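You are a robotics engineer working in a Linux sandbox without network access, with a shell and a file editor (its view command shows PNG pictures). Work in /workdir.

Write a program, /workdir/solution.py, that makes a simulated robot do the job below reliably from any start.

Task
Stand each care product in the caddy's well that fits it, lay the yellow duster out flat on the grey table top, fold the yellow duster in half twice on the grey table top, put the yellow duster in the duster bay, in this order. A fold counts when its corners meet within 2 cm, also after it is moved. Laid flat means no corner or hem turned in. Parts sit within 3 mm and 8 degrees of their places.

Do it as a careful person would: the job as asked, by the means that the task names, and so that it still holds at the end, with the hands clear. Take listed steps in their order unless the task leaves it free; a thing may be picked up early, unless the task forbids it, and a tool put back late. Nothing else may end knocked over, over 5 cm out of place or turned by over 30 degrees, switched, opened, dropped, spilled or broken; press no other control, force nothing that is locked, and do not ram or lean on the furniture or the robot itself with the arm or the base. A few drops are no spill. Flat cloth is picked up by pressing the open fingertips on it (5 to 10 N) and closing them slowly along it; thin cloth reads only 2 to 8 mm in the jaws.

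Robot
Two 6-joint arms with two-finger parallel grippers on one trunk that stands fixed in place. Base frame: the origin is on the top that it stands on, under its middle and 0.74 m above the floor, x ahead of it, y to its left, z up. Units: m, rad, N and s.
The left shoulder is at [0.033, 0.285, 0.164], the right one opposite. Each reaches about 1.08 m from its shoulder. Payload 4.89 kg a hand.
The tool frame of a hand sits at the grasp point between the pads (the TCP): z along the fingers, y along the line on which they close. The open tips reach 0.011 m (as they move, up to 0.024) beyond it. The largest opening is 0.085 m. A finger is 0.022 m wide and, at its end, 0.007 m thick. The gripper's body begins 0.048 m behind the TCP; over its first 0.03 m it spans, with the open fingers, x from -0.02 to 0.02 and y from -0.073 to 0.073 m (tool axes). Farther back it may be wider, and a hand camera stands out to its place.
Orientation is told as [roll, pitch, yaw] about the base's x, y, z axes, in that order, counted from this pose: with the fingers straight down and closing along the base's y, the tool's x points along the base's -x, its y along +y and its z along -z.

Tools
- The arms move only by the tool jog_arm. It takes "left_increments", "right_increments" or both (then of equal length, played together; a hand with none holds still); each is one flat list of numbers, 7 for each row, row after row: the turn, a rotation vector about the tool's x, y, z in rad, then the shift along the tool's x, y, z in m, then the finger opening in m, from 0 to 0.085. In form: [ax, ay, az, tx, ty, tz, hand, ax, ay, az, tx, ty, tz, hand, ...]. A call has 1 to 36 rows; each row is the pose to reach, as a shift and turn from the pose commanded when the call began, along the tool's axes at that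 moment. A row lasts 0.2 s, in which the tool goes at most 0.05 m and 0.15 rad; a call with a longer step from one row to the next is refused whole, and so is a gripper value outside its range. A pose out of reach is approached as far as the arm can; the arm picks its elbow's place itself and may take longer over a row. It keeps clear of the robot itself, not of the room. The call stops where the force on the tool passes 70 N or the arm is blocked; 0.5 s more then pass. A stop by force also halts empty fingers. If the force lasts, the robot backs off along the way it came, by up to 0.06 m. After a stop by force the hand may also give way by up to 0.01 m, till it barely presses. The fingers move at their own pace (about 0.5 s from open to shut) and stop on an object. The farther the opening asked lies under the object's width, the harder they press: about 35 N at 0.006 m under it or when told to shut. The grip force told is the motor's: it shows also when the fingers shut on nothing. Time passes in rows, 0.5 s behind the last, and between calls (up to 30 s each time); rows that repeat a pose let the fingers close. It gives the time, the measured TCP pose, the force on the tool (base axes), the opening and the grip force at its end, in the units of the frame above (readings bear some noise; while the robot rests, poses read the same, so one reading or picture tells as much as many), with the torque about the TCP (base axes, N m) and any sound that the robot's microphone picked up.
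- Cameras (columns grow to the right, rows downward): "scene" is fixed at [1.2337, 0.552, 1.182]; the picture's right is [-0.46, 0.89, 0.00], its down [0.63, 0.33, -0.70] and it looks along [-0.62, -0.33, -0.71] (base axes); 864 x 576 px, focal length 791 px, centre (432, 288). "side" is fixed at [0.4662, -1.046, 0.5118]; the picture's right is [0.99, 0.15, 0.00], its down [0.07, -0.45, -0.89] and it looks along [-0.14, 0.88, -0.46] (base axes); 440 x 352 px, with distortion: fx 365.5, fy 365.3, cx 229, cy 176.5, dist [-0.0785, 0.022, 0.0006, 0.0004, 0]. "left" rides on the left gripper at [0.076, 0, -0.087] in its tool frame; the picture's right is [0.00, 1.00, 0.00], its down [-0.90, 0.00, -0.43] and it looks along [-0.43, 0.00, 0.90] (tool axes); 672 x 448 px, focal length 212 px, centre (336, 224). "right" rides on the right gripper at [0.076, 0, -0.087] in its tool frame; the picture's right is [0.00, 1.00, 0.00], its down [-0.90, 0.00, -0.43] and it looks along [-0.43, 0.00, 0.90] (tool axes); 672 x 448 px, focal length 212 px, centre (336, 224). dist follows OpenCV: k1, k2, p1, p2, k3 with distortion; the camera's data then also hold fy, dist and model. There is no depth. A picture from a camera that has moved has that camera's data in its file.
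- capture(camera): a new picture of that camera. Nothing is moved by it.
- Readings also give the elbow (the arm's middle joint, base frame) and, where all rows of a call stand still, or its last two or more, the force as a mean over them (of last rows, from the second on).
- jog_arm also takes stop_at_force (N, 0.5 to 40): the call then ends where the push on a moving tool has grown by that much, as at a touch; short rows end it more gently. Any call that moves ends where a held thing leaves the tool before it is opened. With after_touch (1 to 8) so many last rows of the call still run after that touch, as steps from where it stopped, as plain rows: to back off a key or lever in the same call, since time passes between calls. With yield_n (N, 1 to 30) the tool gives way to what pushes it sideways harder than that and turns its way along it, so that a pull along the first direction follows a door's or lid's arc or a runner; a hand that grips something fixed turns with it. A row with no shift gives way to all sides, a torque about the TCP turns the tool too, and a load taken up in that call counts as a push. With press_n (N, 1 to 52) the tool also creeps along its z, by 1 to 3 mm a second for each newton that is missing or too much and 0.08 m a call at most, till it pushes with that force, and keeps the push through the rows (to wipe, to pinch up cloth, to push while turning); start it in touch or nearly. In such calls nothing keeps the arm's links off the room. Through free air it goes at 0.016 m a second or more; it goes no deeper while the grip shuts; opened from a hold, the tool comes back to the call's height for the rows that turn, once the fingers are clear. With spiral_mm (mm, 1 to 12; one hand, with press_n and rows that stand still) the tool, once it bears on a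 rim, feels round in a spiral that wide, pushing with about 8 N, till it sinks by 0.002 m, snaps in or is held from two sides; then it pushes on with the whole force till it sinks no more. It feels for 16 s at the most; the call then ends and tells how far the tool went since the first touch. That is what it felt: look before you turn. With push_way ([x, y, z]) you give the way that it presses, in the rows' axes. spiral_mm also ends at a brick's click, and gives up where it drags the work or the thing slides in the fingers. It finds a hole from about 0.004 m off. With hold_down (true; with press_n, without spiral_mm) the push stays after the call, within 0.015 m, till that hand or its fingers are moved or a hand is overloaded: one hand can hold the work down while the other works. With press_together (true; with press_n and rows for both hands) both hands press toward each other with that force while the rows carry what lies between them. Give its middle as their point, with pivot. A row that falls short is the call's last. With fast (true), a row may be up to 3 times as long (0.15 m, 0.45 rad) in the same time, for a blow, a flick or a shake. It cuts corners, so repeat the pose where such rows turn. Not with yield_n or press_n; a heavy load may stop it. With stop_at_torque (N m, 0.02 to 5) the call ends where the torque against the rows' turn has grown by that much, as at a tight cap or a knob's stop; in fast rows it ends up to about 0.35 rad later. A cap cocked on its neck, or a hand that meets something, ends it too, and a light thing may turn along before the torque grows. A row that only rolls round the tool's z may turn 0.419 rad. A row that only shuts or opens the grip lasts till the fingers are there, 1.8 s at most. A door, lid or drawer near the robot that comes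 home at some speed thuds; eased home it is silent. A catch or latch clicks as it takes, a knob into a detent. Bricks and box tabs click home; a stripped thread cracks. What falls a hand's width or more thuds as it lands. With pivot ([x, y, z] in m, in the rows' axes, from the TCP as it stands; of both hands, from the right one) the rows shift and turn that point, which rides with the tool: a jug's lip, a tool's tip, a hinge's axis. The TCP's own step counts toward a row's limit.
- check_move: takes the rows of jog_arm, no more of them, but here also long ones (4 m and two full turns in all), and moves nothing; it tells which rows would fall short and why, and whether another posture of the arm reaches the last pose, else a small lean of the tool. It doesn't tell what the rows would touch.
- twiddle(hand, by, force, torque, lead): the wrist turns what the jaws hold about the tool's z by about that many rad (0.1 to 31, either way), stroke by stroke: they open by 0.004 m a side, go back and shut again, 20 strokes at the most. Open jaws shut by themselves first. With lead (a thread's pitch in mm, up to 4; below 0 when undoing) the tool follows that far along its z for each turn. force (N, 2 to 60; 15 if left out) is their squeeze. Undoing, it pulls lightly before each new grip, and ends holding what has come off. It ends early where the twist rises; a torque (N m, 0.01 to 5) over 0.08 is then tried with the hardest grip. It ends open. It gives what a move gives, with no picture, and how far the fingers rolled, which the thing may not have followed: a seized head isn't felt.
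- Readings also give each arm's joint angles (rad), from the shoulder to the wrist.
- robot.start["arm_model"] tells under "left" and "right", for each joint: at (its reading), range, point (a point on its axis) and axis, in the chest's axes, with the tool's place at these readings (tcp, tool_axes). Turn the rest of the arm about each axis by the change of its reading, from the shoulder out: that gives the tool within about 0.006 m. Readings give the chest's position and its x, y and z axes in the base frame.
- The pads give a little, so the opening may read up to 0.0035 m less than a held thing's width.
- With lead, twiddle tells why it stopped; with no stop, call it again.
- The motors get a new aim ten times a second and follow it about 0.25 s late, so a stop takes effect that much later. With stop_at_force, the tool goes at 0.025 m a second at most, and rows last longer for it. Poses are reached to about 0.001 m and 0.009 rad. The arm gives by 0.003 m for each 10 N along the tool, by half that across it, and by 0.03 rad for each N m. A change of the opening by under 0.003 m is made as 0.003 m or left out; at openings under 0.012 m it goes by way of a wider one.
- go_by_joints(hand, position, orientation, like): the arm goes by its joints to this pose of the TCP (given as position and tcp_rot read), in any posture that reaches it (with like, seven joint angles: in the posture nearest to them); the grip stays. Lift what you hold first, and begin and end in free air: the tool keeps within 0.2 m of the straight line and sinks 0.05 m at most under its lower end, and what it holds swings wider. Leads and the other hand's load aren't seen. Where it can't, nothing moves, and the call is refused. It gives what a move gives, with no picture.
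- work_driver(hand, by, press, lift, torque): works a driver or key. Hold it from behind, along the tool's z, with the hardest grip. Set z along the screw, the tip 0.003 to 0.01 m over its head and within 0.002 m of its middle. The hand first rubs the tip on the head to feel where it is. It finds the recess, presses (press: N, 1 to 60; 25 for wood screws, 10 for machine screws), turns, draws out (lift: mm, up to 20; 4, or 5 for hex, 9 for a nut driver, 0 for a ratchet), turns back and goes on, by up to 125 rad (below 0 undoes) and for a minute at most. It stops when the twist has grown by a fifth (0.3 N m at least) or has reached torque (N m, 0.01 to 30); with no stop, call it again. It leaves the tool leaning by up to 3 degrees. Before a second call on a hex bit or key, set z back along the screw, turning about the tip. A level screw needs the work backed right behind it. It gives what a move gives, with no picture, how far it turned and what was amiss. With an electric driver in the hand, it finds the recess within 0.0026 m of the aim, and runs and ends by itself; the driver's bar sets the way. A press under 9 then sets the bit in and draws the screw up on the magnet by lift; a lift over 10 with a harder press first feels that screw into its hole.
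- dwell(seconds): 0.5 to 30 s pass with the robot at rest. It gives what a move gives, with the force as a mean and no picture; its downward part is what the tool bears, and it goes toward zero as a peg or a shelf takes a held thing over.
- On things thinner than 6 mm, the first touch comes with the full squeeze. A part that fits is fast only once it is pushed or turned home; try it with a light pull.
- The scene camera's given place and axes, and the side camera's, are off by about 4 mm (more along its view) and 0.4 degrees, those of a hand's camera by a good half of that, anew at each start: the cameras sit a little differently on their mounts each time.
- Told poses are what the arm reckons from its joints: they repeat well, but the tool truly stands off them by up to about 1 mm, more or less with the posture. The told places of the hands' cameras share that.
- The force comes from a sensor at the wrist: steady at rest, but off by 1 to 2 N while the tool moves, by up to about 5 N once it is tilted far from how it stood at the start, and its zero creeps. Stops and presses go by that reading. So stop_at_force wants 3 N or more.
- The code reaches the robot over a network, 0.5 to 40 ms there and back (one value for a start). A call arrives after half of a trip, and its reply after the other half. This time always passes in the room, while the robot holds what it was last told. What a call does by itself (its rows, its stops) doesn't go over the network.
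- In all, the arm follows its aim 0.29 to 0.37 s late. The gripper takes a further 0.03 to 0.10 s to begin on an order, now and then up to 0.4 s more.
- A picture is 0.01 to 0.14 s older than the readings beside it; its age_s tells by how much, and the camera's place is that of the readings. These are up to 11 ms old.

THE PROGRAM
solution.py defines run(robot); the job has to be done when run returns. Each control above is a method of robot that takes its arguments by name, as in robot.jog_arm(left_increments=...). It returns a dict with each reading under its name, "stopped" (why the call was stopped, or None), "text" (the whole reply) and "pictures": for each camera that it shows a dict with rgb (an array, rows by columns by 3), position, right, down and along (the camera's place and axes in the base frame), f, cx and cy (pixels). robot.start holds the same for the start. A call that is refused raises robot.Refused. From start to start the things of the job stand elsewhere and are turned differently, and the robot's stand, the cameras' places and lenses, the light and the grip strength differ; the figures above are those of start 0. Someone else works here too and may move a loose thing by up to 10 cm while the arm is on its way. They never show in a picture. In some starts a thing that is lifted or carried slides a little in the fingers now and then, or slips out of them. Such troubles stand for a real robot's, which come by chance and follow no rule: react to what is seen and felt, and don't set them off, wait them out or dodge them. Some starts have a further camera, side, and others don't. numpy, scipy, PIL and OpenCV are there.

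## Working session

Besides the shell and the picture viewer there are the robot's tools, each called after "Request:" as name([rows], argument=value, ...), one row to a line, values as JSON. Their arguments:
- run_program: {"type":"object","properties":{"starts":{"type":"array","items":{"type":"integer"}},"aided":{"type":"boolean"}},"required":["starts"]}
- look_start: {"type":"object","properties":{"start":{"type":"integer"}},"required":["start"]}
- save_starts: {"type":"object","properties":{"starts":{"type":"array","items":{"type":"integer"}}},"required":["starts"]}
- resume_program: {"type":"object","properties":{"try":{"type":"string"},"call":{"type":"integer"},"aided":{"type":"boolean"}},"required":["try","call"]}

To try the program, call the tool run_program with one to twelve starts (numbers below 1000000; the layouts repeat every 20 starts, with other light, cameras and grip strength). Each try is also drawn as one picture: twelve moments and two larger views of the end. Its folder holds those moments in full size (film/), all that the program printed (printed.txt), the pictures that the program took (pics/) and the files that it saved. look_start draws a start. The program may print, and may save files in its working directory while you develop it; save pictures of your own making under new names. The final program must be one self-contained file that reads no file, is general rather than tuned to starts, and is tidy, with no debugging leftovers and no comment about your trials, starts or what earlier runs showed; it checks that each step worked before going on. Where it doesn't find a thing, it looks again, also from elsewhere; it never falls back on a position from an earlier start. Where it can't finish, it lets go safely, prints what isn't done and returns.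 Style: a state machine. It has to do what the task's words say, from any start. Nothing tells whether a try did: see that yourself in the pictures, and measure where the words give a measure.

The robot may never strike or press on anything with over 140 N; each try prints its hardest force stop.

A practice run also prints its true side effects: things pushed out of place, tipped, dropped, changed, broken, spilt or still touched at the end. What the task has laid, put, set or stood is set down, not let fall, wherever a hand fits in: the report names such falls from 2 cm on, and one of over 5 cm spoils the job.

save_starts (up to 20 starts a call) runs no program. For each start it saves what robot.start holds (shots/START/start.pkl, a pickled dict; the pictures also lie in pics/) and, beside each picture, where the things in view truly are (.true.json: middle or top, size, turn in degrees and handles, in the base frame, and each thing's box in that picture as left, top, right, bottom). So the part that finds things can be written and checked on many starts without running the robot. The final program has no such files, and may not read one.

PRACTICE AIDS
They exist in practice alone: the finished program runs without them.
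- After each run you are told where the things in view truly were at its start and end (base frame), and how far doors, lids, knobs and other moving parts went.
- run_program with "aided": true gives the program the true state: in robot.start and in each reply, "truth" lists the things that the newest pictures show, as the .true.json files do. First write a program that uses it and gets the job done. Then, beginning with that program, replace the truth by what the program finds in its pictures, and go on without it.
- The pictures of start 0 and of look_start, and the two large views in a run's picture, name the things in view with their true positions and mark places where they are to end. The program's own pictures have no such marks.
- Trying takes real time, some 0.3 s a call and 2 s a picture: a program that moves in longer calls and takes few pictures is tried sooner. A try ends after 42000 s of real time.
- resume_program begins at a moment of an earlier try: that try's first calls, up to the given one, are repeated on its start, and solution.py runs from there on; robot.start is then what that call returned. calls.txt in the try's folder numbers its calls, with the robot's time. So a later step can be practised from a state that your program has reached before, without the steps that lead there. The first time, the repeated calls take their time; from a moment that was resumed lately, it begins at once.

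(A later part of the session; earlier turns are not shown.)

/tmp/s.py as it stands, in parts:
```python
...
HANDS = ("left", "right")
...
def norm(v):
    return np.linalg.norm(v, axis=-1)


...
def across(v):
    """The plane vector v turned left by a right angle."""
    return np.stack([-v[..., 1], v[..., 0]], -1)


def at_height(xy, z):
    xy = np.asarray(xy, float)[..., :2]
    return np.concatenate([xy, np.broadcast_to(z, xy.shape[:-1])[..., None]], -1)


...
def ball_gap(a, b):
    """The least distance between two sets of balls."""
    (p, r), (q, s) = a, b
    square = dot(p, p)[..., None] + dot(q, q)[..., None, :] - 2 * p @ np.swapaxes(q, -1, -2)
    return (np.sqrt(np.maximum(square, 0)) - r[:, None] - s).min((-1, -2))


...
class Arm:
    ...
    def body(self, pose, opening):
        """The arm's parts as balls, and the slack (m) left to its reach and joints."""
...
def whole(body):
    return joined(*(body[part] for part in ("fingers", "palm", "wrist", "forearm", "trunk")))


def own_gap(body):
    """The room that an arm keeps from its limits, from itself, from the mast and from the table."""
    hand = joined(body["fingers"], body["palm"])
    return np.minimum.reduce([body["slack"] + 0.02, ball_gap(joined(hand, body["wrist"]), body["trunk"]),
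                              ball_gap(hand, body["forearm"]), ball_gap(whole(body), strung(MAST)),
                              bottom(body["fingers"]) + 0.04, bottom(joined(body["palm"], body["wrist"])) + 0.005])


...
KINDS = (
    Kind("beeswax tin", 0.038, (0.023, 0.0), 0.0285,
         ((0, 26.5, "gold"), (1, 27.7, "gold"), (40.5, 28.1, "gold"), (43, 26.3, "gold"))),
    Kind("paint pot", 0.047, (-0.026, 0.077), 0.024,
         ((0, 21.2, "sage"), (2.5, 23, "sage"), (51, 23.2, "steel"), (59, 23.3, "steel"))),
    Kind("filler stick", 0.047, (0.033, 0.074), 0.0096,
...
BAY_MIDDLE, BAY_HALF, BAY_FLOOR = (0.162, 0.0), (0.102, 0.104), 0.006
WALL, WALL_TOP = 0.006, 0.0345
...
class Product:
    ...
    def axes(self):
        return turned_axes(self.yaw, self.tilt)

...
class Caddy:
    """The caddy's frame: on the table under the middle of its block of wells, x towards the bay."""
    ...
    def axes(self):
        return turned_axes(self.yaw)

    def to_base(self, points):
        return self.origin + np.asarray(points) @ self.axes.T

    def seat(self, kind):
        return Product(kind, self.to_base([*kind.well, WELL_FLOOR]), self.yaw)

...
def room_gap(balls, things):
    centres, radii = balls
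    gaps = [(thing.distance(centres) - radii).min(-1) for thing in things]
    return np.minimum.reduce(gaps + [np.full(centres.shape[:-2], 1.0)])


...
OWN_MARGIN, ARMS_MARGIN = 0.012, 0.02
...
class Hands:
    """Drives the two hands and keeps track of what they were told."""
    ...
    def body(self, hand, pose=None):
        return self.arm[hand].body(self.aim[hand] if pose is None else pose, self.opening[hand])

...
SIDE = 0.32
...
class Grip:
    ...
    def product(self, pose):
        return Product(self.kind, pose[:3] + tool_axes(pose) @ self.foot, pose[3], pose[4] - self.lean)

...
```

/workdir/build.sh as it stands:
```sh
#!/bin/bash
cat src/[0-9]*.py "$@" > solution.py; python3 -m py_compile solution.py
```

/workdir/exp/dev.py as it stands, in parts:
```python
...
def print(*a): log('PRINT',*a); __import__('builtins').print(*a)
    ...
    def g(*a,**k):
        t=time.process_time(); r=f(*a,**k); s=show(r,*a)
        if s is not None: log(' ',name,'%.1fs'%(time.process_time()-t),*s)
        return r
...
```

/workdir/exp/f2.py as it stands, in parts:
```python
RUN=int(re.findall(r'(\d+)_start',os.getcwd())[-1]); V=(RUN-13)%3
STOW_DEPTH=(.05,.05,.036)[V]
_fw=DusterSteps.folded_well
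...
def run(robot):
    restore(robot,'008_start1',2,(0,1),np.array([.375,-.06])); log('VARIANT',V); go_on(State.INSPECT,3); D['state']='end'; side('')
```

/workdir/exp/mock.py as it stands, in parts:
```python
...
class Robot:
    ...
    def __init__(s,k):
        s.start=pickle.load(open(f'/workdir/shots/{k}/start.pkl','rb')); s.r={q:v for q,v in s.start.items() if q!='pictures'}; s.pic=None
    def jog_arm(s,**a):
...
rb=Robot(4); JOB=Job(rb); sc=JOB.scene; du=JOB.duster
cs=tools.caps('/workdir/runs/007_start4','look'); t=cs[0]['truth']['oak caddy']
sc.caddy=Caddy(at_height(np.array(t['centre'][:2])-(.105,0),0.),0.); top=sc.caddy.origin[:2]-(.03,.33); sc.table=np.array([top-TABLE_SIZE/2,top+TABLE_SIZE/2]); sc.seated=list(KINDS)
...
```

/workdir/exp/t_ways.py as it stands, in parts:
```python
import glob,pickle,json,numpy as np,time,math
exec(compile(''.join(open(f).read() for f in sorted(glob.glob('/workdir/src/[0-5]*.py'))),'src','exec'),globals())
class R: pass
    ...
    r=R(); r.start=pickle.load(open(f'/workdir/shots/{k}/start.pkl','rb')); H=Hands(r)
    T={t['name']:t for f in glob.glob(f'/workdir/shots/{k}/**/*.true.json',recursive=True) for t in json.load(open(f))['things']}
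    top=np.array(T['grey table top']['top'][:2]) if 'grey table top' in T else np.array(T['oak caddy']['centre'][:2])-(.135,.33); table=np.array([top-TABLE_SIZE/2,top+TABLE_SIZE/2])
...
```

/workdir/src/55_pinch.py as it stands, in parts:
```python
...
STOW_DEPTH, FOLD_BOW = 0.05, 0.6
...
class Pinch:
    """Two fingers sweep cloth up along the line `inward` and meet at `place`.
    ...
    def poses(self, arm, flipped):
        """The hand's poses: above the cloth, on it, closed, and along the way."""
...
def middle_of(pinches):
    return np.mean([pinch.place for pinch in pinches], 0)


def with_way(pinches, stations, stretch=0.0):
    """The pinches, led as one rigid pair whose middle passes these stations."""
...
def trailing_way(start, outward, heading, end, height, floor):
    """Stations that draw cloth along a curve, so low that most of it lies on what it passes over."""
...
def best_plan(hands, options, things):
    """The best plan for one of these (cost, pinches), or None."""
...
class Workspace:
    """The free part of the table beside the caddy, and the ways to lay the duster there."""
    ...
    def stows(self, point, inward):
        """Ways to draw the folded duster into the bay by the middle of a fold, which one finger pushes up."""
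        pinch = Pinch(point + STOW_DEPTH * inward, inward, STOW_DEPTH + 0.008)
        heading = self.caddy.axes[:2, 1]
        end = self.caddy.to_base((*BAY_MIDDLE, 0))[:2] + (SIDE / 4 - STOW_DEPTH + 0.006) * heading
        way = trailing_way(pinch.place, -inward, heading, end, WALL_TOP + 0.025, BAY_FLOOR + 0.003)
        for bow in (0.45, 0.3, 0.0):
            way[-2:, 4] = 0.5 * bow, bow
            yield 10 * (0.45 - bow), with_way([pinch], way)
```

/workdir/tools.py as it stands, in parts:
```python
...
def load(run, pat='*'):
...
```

```bash
cd /workdir; cut -c1-250 runs/013_start1/log.txt | grep  "jog" ; grep " find " runs/013_start1/log.txt | sed 's/.*TRUE/TRUE/'; python3 caps.py 5 1.4 013_1:3,5,6,7,8,9,11,12,13,14
```

```text
[418.1 c1]   jog 1   l [0.5003, 0.5002, 0.4007, -0.003, -0.002, 0.003] w 0.0853 F [0.5, -0.2, 0.2] r [0.4032, -0.0602, 0.2288, -0.005, 0.007, 0.002] w 0.0848 F [-0.2, 0.5, 0.6]
[422.5 c3]   jog 14   l [0.3738, 0.002, 0.0947, -0.035, 0.0, -0.002] w 0.058 F [-0.2, 0.2, 0.3] r [0.4993, -0.5015, 0.3985, -0.005, 0.007, 0.0] w 0.0853 F [0.2, 0.2, 0.3]
[423.9 c5]   jog 2   l [0.3748, 0.0019, 0.0229, -0.035, 0.0, -0.003] w 0.058 F [-0.2, 0.7, 2.3]
[426.8 c6]   jog 11 {'press_n': 7.0}  l [0.3737, -0.0265, 0.0276, -0.04, -0.005, -0.002] w 0.0032 F [1.0, 2.1, 6.1]
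[428.1 c10]   jog 3   l [0.3786, 0.0153, 0.0839, -0.279, 0.002, 0.002] w 0.0032 F [0.3, -0.5, -0.1]
[431.9 c14]   jog 15   l [0.44, 0.3231, 0.0382, 0.003, 0.003, -0.295] w 0.0032 F [0.0, -0.7, 0.7]
[438.5 c18]   jog 4   l [0.4402, 0.3232, 0.038, 0.004, 0.003, -0.297] w 0.0204 F [-0.1, -0.6, 0.9]
[439.8 c19]   jog 3   l [0.4407, 0.3467, 0.1151, 0.004, 0.003, -0.297] w 0.0204 F [0.0, -0.4, -0.4]
[441.1 c21]   jog 3   l [0.4695, 0.2928, 0.2296, 0.005, -0.005, 0.001] w 0.0853 F [-0.4, 0.3, -0.4] r [0.4993, -0.501, 0.3985, -0.005, 0.007, -0.002] w 0.0848 F [0.3, 0.2, 0.5]
TRUE 0.27 0.026 [[0.291, -0.139, 0.002], [0.293, -0.14, 0.001], [0.283, -0.126, 0.001], [0.292, -0.138, 0.006]] pairs [2.0, 4.0, 5.0, 15.0, 16.0, 17.0]
TRUE 0.25 0.038 [[0.39, 0.176, 0.038], [0.387, 0.176, 0.035], [0.378, 0.177, 0.027], [0.4, 0.183, 0.027]] pairs [4.0, 12.0, 16.0, 16.0, 17.0, 23.0]
```

View /workdir/v/g.png

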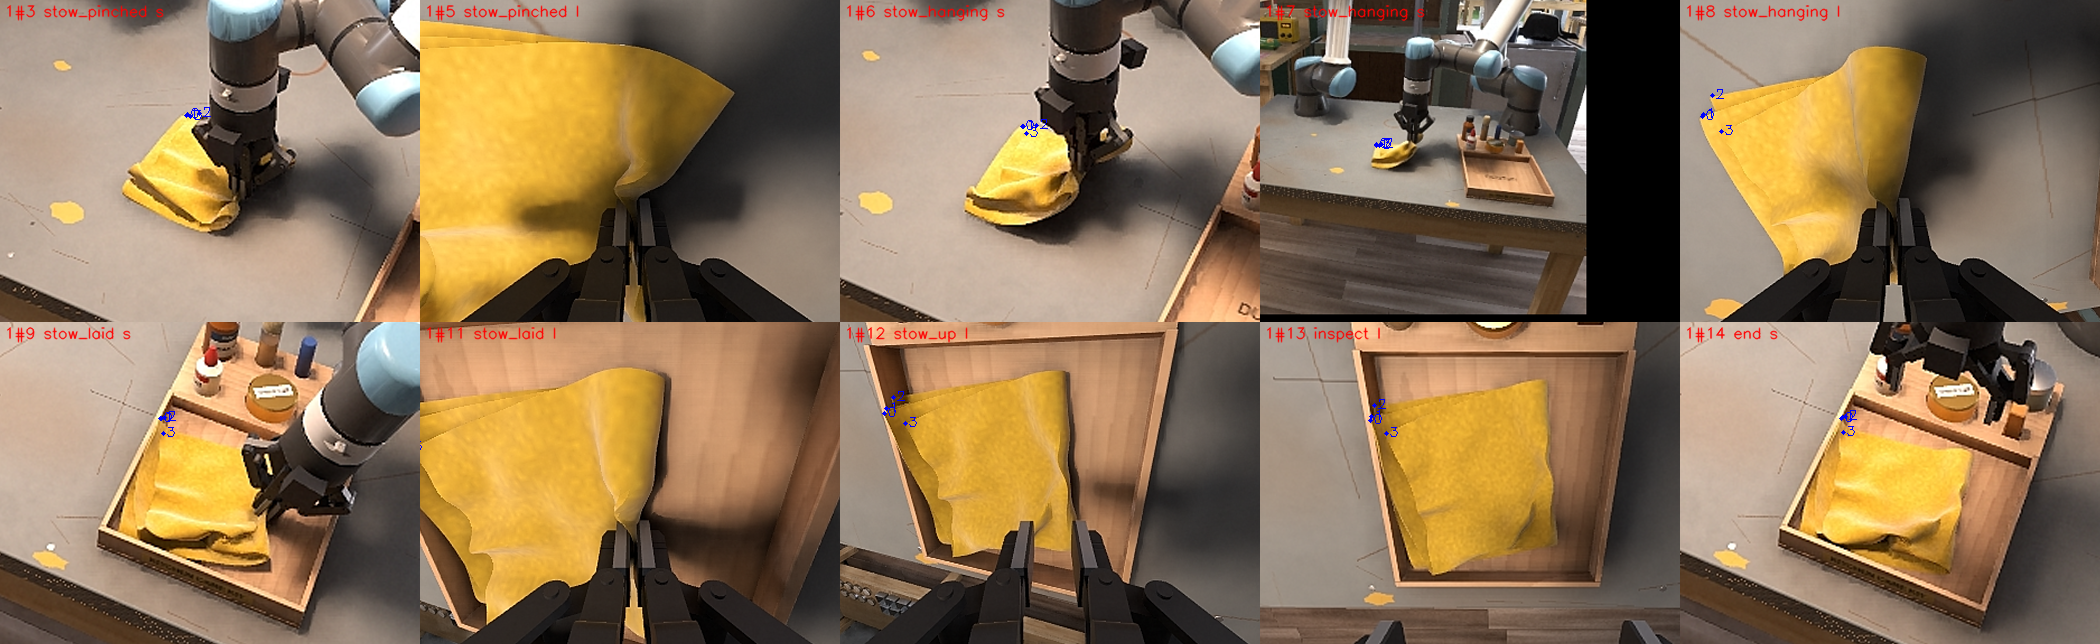

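```bash
cd /workdir && cat > corners.py <<'E'
import sys,glob,pickle,numpy as np
for spec in sys.argv[1:]:
  run,*r=spec.split(':'); lo,hi=map(int,r[0].split('-')) if r else (0,999); last=None
  for f in sorted(glob.glob('runs/%s/cap_*.pkl'%run.replace('_','_start'))):
    n=int(f.split('cap_')[1][:3])
    if not lo<=n<=hi: continue
    c=pickle.load(open(f,'rb')); k=np.array(c['truth']['yellow duster']['own_corners'])*1000
    if c['tag']==last: continue
    last=c['tag']; d=np.linalg.norm(k[:,None]-k,axis=-1)
    print(run,n,c['tag'],k.mean(0).round().astype(int),(k-k.mean(0)).round().astype(int).tolist(),'max',d.max().round(),'top',c['truth']['yellow duster']['top_z'])
E
python3 corners.py 013_1 009_1:13-40
```

```text
013_1 1 inspect [ 290 -136    2] [[1, -3, 0], [3, -4, -2], [-7, 10, -2], [2, -2, 4]] max 17.0 top 0.026
013_1 2 stow [ 290 -136    2] [[1, -3, 0], [3, -4, -2], [-7, 10, -2], [2, -2, 4]] max 17.0 top 0.026
013_1 3 stow_pinched [ 286 -145    3] [[0, -5, -1], [2, -6, -2], [-8, 8, -2], [8, 3, 5]] max 18.0 top 0.039
013_1 6 stow_hanging [305 -96   3] [[0, -6, 0], [-1, -6, -2], [-11, 8, -2], [13, 5, 5]] max 25.0 top 0.08
013_1 9 stow_laid [389 178  32] [[1, -2, 6], [-2, -2, 4], [-11, -1, -4], [11, 6, -5]] max 23.0 top 0.042
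013_1 12 stow_up [389 178  32] [[1, -2, 6], [-2, -2, 3], [-11, -1, -5], [11, 5, -5]] max 23.0 top 0.038
013_1 13 inspect [389 178  32] [[1, -2, 6], [-2, -2, 3], [-11, -1, -5], [11, 5, -5]] max 23.0 top 0.038
013_1 14 end [389 178  32] [[1, -2, 6], [-2, -2, 3], [-11, -1, -5], [11, 5, -5]] max 23.0 top 0.038
009_1 13 inspect [287 -51   3] [[5, -164, -2], [-2, 160, 0], [-1, 165, 2], [-2, -162, -1]] max 329.0 top 0.02
009_1 14 fold [287 -51   3] [[5, -164, -2], [-2, 160, 0], [-1, 165, 2], [-2, -162, -1]] max 329.0 top 0.02
009_1 15 fold_hanging [ 295 -234   28] [[1, -6, -2], [3, 12, -4], [-4, 12, 2], [1, -18, 4]] max 32.0 top 0.192
009_1 19 fold_laid [ 291 -137    2] [[2, -3, 0], [3, -4, -2], [-7, 10, -2], [2, -2, 4]] max 17.0 top 0.03
009_1 23 fold_up [ 290 -136    2] [[1, -3, 0], [3, -4, -2], [-7, 10, -2], [2, -2, 4]] max 17.0 top 0.026
009_1 25 inspect [ 290 -136    2] [[1, -3, 0], [3, -4, -2], [-7, 10, -2], [2, -2, 4]] max 17.0 top 0.026
009_1 26 stow [ 290 -136    2] [[1, -3, 0], [3, -4, -2], [-7, 10, -2], [2, -2, 4]] max 17.0 top 0.026
009_1 27 stow_hanging [290 -53   3] [[0, -6, -1], [0, -7, -2], [-6, 8, -2], [6, 6, 5]] max 17.0 top 0.076
009_1 30 stow_laid [368 206   9] [[-6, -8, -1], [-4, -10, -2], [-11, 7, -2], [22, 11, 4]] max 34.0 top 0.05
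009_1 33 stow_up [368 206   8] [[-6, -8, 0], [-4, -10, -2], [-11, 7, -2], [22, 12, 4]] max 35.0 top 0.038
009_1 34 inspect [368 206   8] [[-6, -8, 0], [-4, -10, -2], [-11, 7, -2], [22, 12, 4]] max 35.0 top 0.038
009_1 35 end [368 206   8] [[-6, -8, 0], [-4, -10, -2], [-11, 7, -2], [22, 12, 4]] max 35.0 top 0.038
```

```bash
cd /workdir && cat > exp/t_two.py <<'E'
import glob,pickle,json,numpy as np,time,math
exec(compile(''.join(open(f).read() for f in sorted(glob.glob('/workdir/src/[0-5]*.py'))),'src','exec'),globals())
class R: pass
x,y=np.eye(2)
def ok(H,things,mid,heading,z,l1,l2,bow,half=.058):
    line=across(heading)
    P=[Pinch(mid+w*half*line,-heading,.03,False,lean=-w*l) for w,l in ((1,l1),(-1,l2))]
    best=-1
    for hs in (HANDS,HANDS[::-1]):
      for fl in itertools.product((0,1),repeat=2):
        B=[];g=[]
        for p,h,f in zip(P,hs,fl):
            q=replace(p,way=np.array([[*p.place,z,0,bow]])).poses(H.arm[h],f)[-1]
            b=H.arm[h].body(q,.025); B.append(whole(b)); g.append(min(own_gap(b)-OWN_MARGIN,room_gap(B[-1],things)))
        best=max(best,min(*g,ball_gap(*B)-ARMS_MARGIN))
    return best
for k in range(20):
    r=R(); r.start=pickle.load(open(f'/workdir/shots/{k}/start.pkl','rb')); H=Hands(r)
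    T={t['name']:t for f in glob.glob(f'/workdir/shots/{k}/**/*.true.json',recursive=True) for t in json.load(open(f))['things']}
    c=np.array(T['oak caddy']['centre'][:2])-(.105,0); cad=Caddy(at_height(c,0.),0.); things=[cad]+[cad.seat(q) for q in KINDS]
    if k not in (0,1,2,3,4,5,6,11) and c[1]<.40: continue
    bay=c+BAY_MIDDLE; out=[]
    for nm,h in (('+y',y),('+x',x),('-x',-x)):
        res=[(min(ok(H,things,bay+.06*h,h,.012,l1,l2,b),ok(H,things,bay-(.11 if nm!='+x' else .08)*h,h,.06 if nm=='+y' else .15,l1,l2,b)),l1,l2,b) for l1,l2 in ((.45,.45),(.2,.7),(.7,.2),(0,.9),(.9,0),(.6,.6)) for b in (-.4,0,.3)]
        out.append((nm,np.round(max(res),3).tolist()))
    print(k,c.round(2),out,flush=True)
E
python3 exp/t_two.py
```

```text
0 [0.28 0.38] [('+y', [0.007, 0.45, 0.45, -0.4]), ('+x', [0.014, 0.45, 0.45, 0.0]), ('-x', [0.014, 0.45, 0.45, -0.4])]
1 [0.28 0.28] [('+y', [0.008, 0.6, 0.6, -0.4]), ('+x', [0.015, 0.45, 0.45, 0.0]), ('-x', [0.014, 0.45, 0.45, -0.4])]
2 [0.28 0.33] [('+y', [0.007, 0.45, 0.45, -0.4]), ('+x', [0.015, 0.45, 0.45, 0.0]), ('-x', [0.014, 0.45, 0.45, -0.4])]
3 [0.28 0.33] [('+y', [0.007, 0.45, 0.45, -0.4]), ('+x', [0.015, 0.45, 0.45, 0.0]), ('-x', [0.014, 0.45, 0.45, -0.4])]
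4 [0.28 0.43] [('+y', [0.007, 0.45, 0.45, -0.4]), ('+x', [0.011, 0.45, 0.45, 0.0]), ('-x', [0.009, 0.6, 0.6, -0.4])]
5 [0.28 0.28] [('+y', [0.008, 0.6, 0.6, -0.4]), ('+x', [0.015, 0.45, 0.45, 0.0]), ('-x', [0.014, 0.45, 0.45, -0.4])]
6 [0.28 0.23] [('+y', [0.014, 0.45, 0.45, 0.0]), ('+x', [0.015, 0.45, 0.45, 0.0]), ('-x', [0.014, 0.45, 0.45, -0.4])]
9 [0.28 0.43] [('+y', [0.007, 0.45, 0.45, -0.4]), ('+x', [0.011, 0.45, 0.45, 0.0]), ('-x', [0.009, 0.6, 0.6, -0.4])]
10 [0.28 0.43] [('+y', [0.007, 0.45, 0.45, -0.4]), ('+x', [0.011, 0.45, 0.45, 0.0]), ('-x', [0.009, 0.6, 0.6, -0.4])]
11 [0.23 0.28] [('+y', [0.007, 0.45, 0.45, -0.4]), ('+x', [0.005, 0.2, 0.7, 0.0]), ('-x', [0.013, 0.45, 0.45, -0.4])]
12 [0.28 0.43] [('+y', [0.007, 0.45, 0.45, -0.4]), ('+x', [0.011, 0.45, 0.45, 0.0]), ('-x', [0.009, 0.6, 0.6, -0.4])]
14 [0.28 0.43] [('+y', [0.007, 0.45, 0.45, -0.4]), ('+x', [0.011, 0.45, 0.45, 0.0]), ('-x', [0.009, 0.6, 0.6, -0.4])]
16 [0.28 0.43] [('+y', [0.007, 0.45, 0.45, -0.4]), ('+x', [0.011, 0.45, 0.45, 0.0]), ('-x', [0.009, 0.6, 0.6, -0.4])]
18 [0.28 0.43] [('+y', [0.007, 0.45, 0.45, -0.4]), ('+x', [0.011, 0.45, 0.45, 0.0]), ('-x', [0.009, 0.6, 0.6, -0.4])]
```

```bash
cd /workdir && cat > exp/stow2.py <<'E'
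def stows2(self, point, inward):
    heading = self.caddy.axes[:2, 1]; line=across(inward)
    for (l1,l2),bow,dx in itertools.product(((.45,.45),(.3,.6),(.6,.3),(.6,.6)),BOWS,(0,.008)):
        P=[Pinch(point+STOW_DEPTH*inward+w*.058*line,inward,STOW_DEPTH+.008,lean=w*l) for w,l in ((1,l1),(-1,l2))]
        end = self.caddy.to_base((BAY_MIDDLE[0]+dx,0, 0))[:2] + (SIDE / 4 - .02) * heading
        way = trailing_way(middle_of(P), -inward, heading, end, WALL_TOP + 0.025, BAY_FLOOR + 0.003)
        way[:,3]=np.linspace(0,way[-1,3],len(way))
        way[:,4]=np.minimum(np.linspace(0,2,len(way)),1)*bow if bow<0 else np.r_[np.zeros(len(way)-2),bow/2,bow]
        yield 5*(.3-bow)+abs(l1-l2)+l1+l2+50*dx, with_way(P,way,.002)
BOWS=(.3,0,-.2,-.4)
E
cat > /tmp/t.py <<'E'
import sys,pickle,numpy as np
src=''.join(open(f).read() for f in sorted(__import__('glob').glob('/workdir/src/[0-9]*.py'))); exec(src); exec(open('/workdir/exp/stow2.py').read())
class R: start=pickle.load(open('/workdir/shots/1/start.pkl','rb'))
np.set_printoptions(precision=3,suppress=True,linewidth=150); STOW_DEPTH=.036
for cy in (.23,.28,.33,.38,.43):
    H=Hands(R); C=Caddy(np.array([.279,cy,0]),0.); W=Workspace(np.array([[-.1,cy-.93],[.6,cy+.27]]),C); things=[C]+[C.seat(k) for k in KINDS]
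    t=time.time(); p=best_plan(H,list(stows2(W,np.array([.375,.022+min(0,cy-.28)]),np.array([0.035,-1.]))),things); print(cy,time.time()-t,p and [(h,q[-1]) for h,(_,q) in p.items()])
E
python3 /tmp/t.py
```

```text
0.23 0.5809528827667236 [('left', array([ 0.514,  0.29 ,  0.039, -0.   ,  0.6  , -0.   ])), ('right', array([ 0.375,  0.29 ,  0.04 ,  0.   , -0.3  , -0.   ]))]
0.28 0.5620248317718506 [('left', array([ 0.514,  0.34 ,  0.039, -0.   ,  0.6  , -0.   ])), ('right', array([ 0.375,  0.34 ,  0.04 , -0.   , -0.3  , -0.   ]))]
0.33 1.0721328258514404 [('left', array([ 0.514,  0.385,  0.04 , -0.   ,  0.6  ,  0.2  ])), ('right', array([ 0.375,  0.385,  0.04 , -0.   , -0.3  ,  0.2  ]))]
0.38 1.0765972137451172 [('left', array([ 0.514,  0.435,  0.04 , -0.   ,  0.6  ,  0.2  ])), ('right', array([ 0.375,  0.435,  0.04 , -0.   , -0.3  ,  0.2  ]))]
0.43 1.2203242778778076 [('left', array([ 0.514,  0.485,  0.04 , -0.   ,  0.6  ,  0.2  ])), ('right', array([ 0.375,  0.485,  0.04 , -0.   , -0.3  ,  0.2  ]))]
```

```bash
cd /workdir && python3 - <<'E'
p='src/55_pinch.py'; s=open(p).read()
s=s.replace("(SIDE / 4 - STOW_DEPTH + 0.006) * heading","(SIDE / 4 - 0.02) * heading")
open(p,'w').write(s)
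p='exp/f2.py'; s=open(p).read()
s=s.replace("V=(RUN-13)%3\nSTOW_DEPTH=(.05,.05,.036)[V]","V=(0,2)[RUN%2]\nSTOW_DEPTH=.034\nif V==0: Workspace.stows=stows2")
open(p,'w').write(s)
E
./build.sh exp/dev.py exp/res.py exp/stow2.py exp/f2.py
```

```text
(no output)
```

Request:
resume_program(try="009_start1", call=267, aided=true)

```text
start 1: the program ran to its end; ended at 439 s after 25 calls; force stops 0; side effects: none; picture: runs/014_start1/film.png
truly, at the start (base frame, m): oak oil bottle middle [0.281, -0.473, 0.053], turned -138.0 degrees; touch-up paint pot middle [0.498, -0.323, 0.03], turned 171.0 degrees; wax brush middle [0.267, -0.316, 0.053], turned 103.0 degrees; scratch pen middle [0.266, -0.375, 0.038], turned 127.0 degrees; beeswax tin middle [0.499, -0.442, 0.022], turned 138.0 degrees; glue bottle middle [0.425, -0.198, 0.044], turned 28.0 degrees; wax filler stick middle [0.312, -0.22, 0.03], turned -69.0 degrees; yellow duster middle [0.341, -0.063, 0.016], its own corners [[0.328, -0.17, 0.001], [0.311, -0.055, 0.001], [0.404, 0.032, 0.001], [0.418, -0.141, 0.001]], 30% lying open; duster bay top [0.442, 0.28, 0.006], turned 90.0 degrees; oak caddy middle [0.385, 0.28, 0.017], turned 90.0 degrees
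truly, at the end (base frame, m): oak oil bottle middle [0.251, 0.2, 0.059], turned 147.0 degrees; touch-up paint pot middle [0.254, 0.357, 0.036], turned -115.0 degrees; wax brush middle [0.243, 0.255, 0.059], turned 135.0 degrees; scratch pen middle [0.242, 0.299, 0.044], turned -68.0 degrees; beeswax tin middle [0.304, 0.28, 0.028], turned -57.0 degrees; glue bottle middle [0.311, 0.206, 0.05], turned 29.0 degrees; wax filler stick middle [0.312, 0.354, 0.036], turned 0.0 degrees; yellow duster middle [0.441, 0.277, 0.01], its own corners [[0.375, 0.196, 0.01], [0.366, 0.195, 0.007], [0.359, 0.2, 0.007], [0.372, 0.205, 0.013]], 27% lying open; grey table top top [0.25, -0.05, 0.0], turned 90.0 degrees; duster bay top [0.442, 0.28, 0.006], turned 90.0 degrees; oak caddy middle [0.385, 0.28, 0.017], turned 90.0 degrees
stow: the right hand fell short
```

Request:
resume_program(try="009_start1", call=267, aided=true)

```text
start 1: the program ran to its end; ended at 438 s after 24 calls; force stops 0; side effects: none; picture: runs/015_start1/film.png
truly, at the start (base frame, m): oak oil bottle middle [0.281, -0.473, 0.053], turned -138.0 degrees; touch-up paint pot middle [0.498, -0.323, 0.03], turned 171.0 degrees; wax brush middle [0.267, -0.316, 0.053], turned 103.0 degrees; scratch pen middle [0.266, -0.375, 0.038], turned 127.0 degrees; beeswax tin middle [0.499, -0.442, 0.022], turned 138.0 degrees; glue bottle middle [0.425, -0.198, 0.044], turned 28.0 degrees; wax filler stick middle [0.312, -0.22, 0.03], turned -69.0 degrees; yellow duster middle [0.341, -0.063, 0.016], its own corners [[0.328, -0.17, 0.001], [0.311, -0.055, 0.001], [0.404, 0.032, 0.001], [0.418, -0.141, 0.001]], 30% lying open; duster bay top [0.442, 0.28, 0.006], turned 90.0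 degrees; oak caddy middle [0.385, 0.28, 0.017], turned 90.0 degrees
truly, at the end (base frame, m): oak oil bottle middle [0.251, 0.2, 0.059], turned 147.0 degrees; touch-up paint pot middle [0.254, 0.357, 0.036], turned -115.0 degrees; wax brush middle [0.243, 0.255, 0.059], turned 135.0 degrees; scratch pen middle [0.242, 0.299, 0.044], turned -68.0 degrees; beeswax tin middle [0.304, 0.28, 0.028], turned -57.0 degrees; glue bottle middle [0.311, 0.206, 0.05], turned 29.0 degrees; wax filler stick middle [0.312, 0.354, 0.036], turned 0.0 degrees; yellow duster middle [0.441, 0.276, 0.01], its own corners [[0.369, 0.197, 0.009], [0.369, 0.195, 0.008], [0.362, 0.2, 0.007], [0.371, 0.197, 0.012]], 27% lying open; grey table top top [0.25, -0.05, 0.0], turned 90.0 degrees; duster bay top [0.442, 0.28, 0.006], turned 90.0 degrees; oak caddy middle [0.385, 0.28, 0.017], turned 90.0 degrees
```

```bash
cd /workdir; for r in 014 015; do cut -c1-250 runs/${r}_start1/log.txt | grep  "jog\|PRINT\|CRASH" | tail -n +3; done; python3 corners.py 014_1 015_1; python3 caps.py 6 1.2 014_1:3,5,6,8,9,10,12,13,14,15,16,17 015_1:3,5,8,11,12,13
```

```text
[424.2 c5]   jog 2   l [0.4453, 0.0073, 0.0281, -0.04, 0.6, 0.002] w 0.042 F [0.3, -0.2, 1.5] r [0.3088, 0.0127, 0.0284, -0.042, -0.297, -0.004] w 0.0428 F [-1.8, -0.8, 1.8]
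[427.1 c6]   jog 11 {'press_n': 7.0}  l [0.4432, -0.0133, 0.0284, -0.04, 0.602, -0.004] w 0.0036 F [-1.7, 2.7, 8.9] r [0.309, -0.0073, 0.0296, -0.042, -0.304, 0.004] w 0.0076 F [0.8, 1.6, 7.6]
[429.1 c10]   jog 3   l [0.4523, 0.0299, 0.0844, -0.028, 0.602, -0.002] w 0.0036 F [-3.9, -0.4, 0.3] r [0.3135, 0.0336, 0.0845, -0.04, -0.298, -0.001] w 0.0044 F [2.5, -1.1, -0.2]
[433.1 c15]   jog 16   l [0.5138, 0.3397, 0.0378, -0.0, 0.604, 0.003] w 0.0036 F [-2.2, -0.3, 1.9] r [0.3764, 0.3382, 0.0404, -0.007, -0.299, -0.004] w 0.0044 F [0.4, -1.9, 3.2]
[435.6 c20]   jog 4   l [0.5146, 0.3394, 0.038, 0.0, 0.602, 0.003] w 0.0196 F [0.4, -0.5, 0.9] r [0.3764, 0.338, 0.0403, -0.009, -0.3, -0.005] w 0.02 F [-1.9, -0.8, 0.1]
[436.9 c21]   jog 3   l [0.5568, 0.34, 0.0999, -0.0, 0.602, 0.003] w 0.0196 F [0.8, -0.3, 0.1] r [0.3552, 0.3383, 0.1029, -0.001, -0.297, 0.002] w 0.02 F [-1.7, -0.6, 0.0]
[436.9 c21] PRINT stow: the right hand fell short
[437.8 c22]   jog 1   l [0.5559, 0.3399, 0.1342, 0.0, 0.602, 0.003] w 0.0196 F [0.9, -0.2, 0.3]
[438.7 c23]   jog 1   r [0.3552, 0.3384, 0.1208, -0.001, -0.297, 0.003] w 0.02 F [-1.5, -0.4, -0.4]
[423.8 c5]   jog 2   l [0.375, 0.0127, 0.0302, -0.044, 0.004, -0.115] w 0.042 F [0.0, -0.1, 1.0]
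[426.7 c6]   jog 11 {'press_n': 7, 'push_way': [-4.336808689942018e-19, 0.11904761904761904, 0.9928885458091927]}  l [0.3743, -0.0029, 0.0263, -0.042, 0.0, -0.307] w 0.0084 F [-0.6, 2.9, 6.7]
[428.5 c10]   jog 5   l [0.3795, 0.0323, 0.084, -0.276, -0.002, -0.002] w 0.0056 F [0.1, -0.8, -0.6]
[432.4 c14]   jog 16   l [0.4404, 0.3477, 0.0392, -0.0, -0.002, -0.302] w 0.0048 F [-1.3, -2.0, 4.1]
[434.4 c18]   jog 4   l [0.4405, 0.3473, 0.0385, 0.002, 0.002, -0.297] w 0.0196 F [-0.1, -0.5, 0.3]
[435.7 c19]   jog 3   l [0.4403, 0.3711, 0.1149, 0.002, 0.0, -0.297] w 0.0196 F [-0.3, -0.5, -0.3]
[437.0 c21]   jog 3   l [0.4686, 0.3172, 0.2299, 0.002, 0.002, 0.004] w 0.0848 F [0.0, 0.3, 0.1] r [0.4988, -0.5009, 0.3989, -0.005, 0.007, -0.002] w 0.0853 F [0.0, 0.4, 0.4]
014_1 1 inspect [ 290 -136    2] [[1, -3, 0], [3, -4, -2], [-7, 10, -2], [2, -2, 4]] max 17.0 top 0.026
014_1 2 stow [ 290 -136    2] [[1, -3, 0], [3, -4, -2], [-7, 10, -2], [2, -2, 4]] max 17.0 top 0.026
014_1 3 stow_pinched [ 294 -142    3] [[4, -4, 0], [1, -4, -2], [-8, 8, -2], [3, 0, 3]] max 17.0 top 0.024
014_1 6 stow_hanging [301 -80   3] [[5, -4, 0], [1, -6, -2], [-8, 6, -2], [1, 4, 4]] max 17.0 top 0.075
014_1 10 stow_laid [368 199   9] [[6, -3, 1], [-2, -4, -2], [-10, 1, -2], [4, 6, 3]] max 17.0 top 0.031
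014_1 14 end [368 199   9] [[7, -3, 1], [-2, -4, -2], [-9, 1, -2], [4, 6, 4]] max 17.0 top 0.027
015_1 1 inspect [ 290 -136    2] [[1, -3, 0], [3, -4, -2], [-7, 10, -2], [2, -2, 4]] max 17.0 top 0.026
015_1 2 stow [ 290 -136    2] [[1, -3, 0], [3, -4, -2], [-7, 10, -2], [2, -2, 4]] max 17.0 top 0.026
015_1 3 stow_pinched [ 290 -144    2] [[1, -4, 0], [3, -4, -2], [-7, 10, -2], [2, -2, 4]] max 16.0 top 0.025
015_1 6 stow_hanging [290 -74   2] [[2, -3, 0], [3, -4, -2], [-6, 10, -2], [2, -2, 4]] max 17.0 top 0.076
015_1 9 stow_laid [368 198   9] [[2, 0, 0], [1, -2, -1], [-6, 3, -2], [4, -1, 3]] max 12.0 top 0.031
015_1 12 stow_up [368 197   9] [[1, 0, 0], [1, -2, -1], [-6, 3, -2], [3, 0, 3]] max 11.0 top 0.023
015_1 13 inspect [368 197   9] [[1, 0, 0], [1, -2, -1], [-6, 3, -2], [3, 0, 3]] max 11.0 top 0.023
015_1 14 end [368 197   9] [[1, 0, 0], [1, -2, -1], [-6, 3, -2], [3, 0, 3]] max 11.0 top 0.023
```

View /workdir/v/g.png

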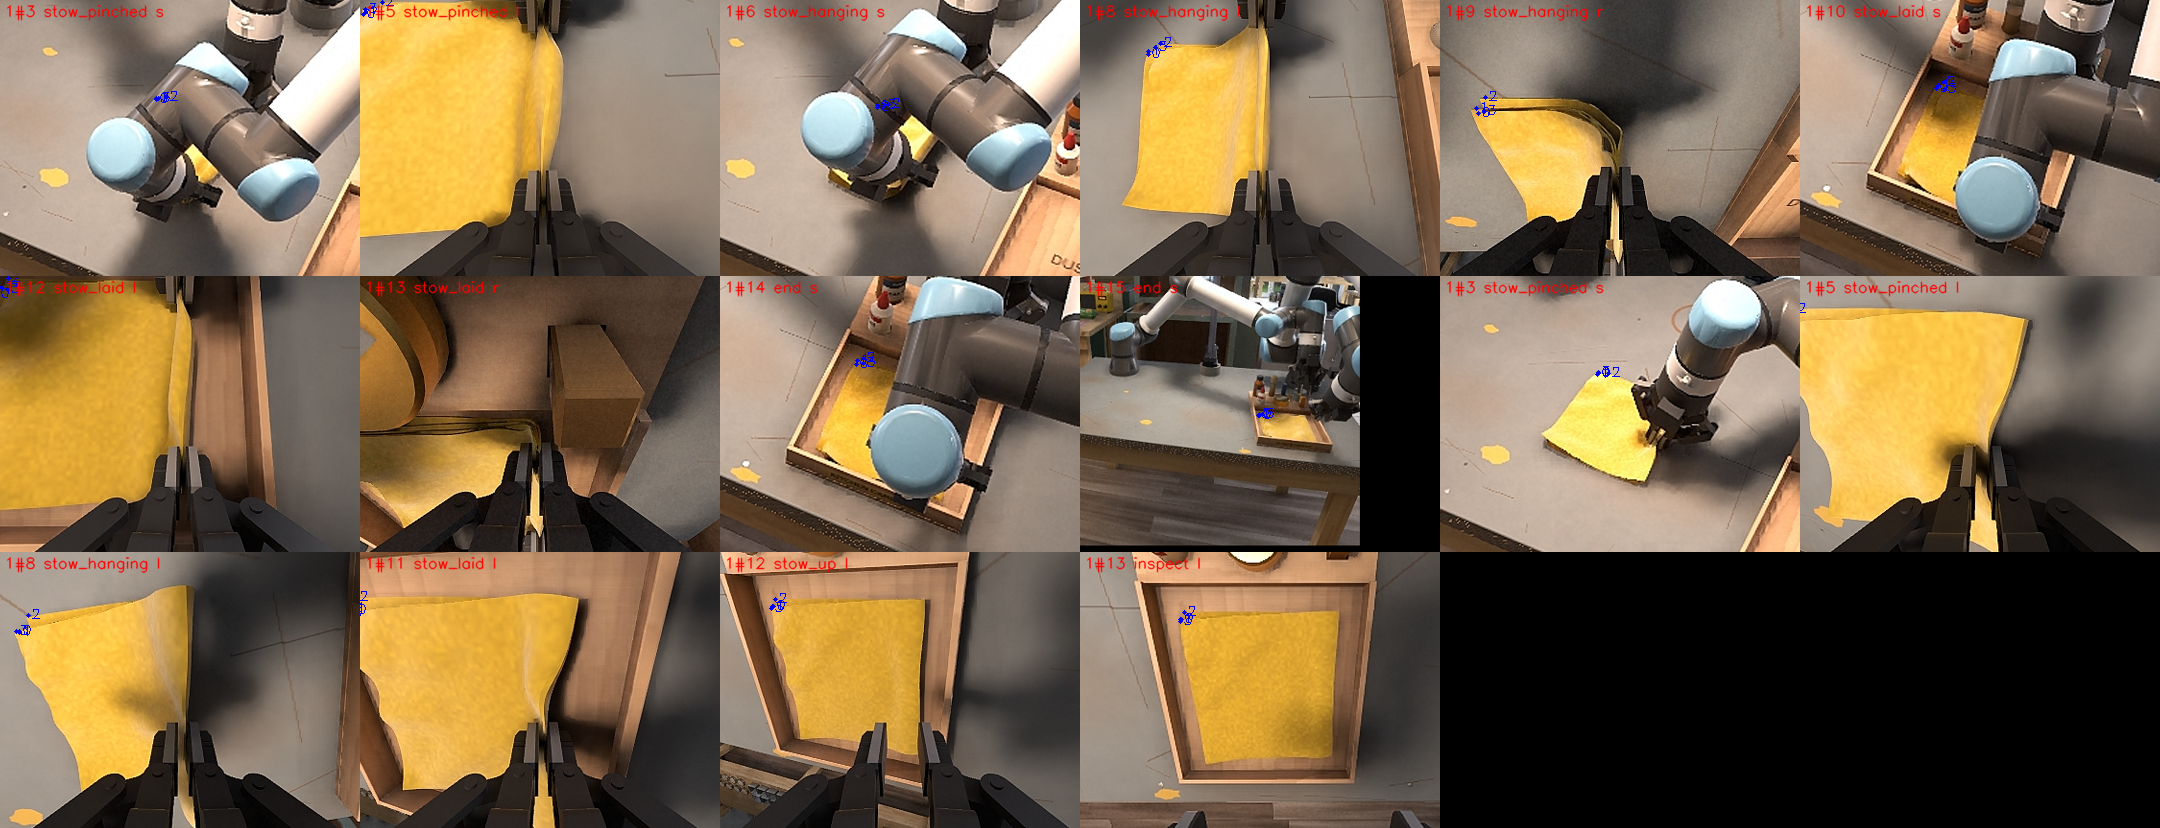

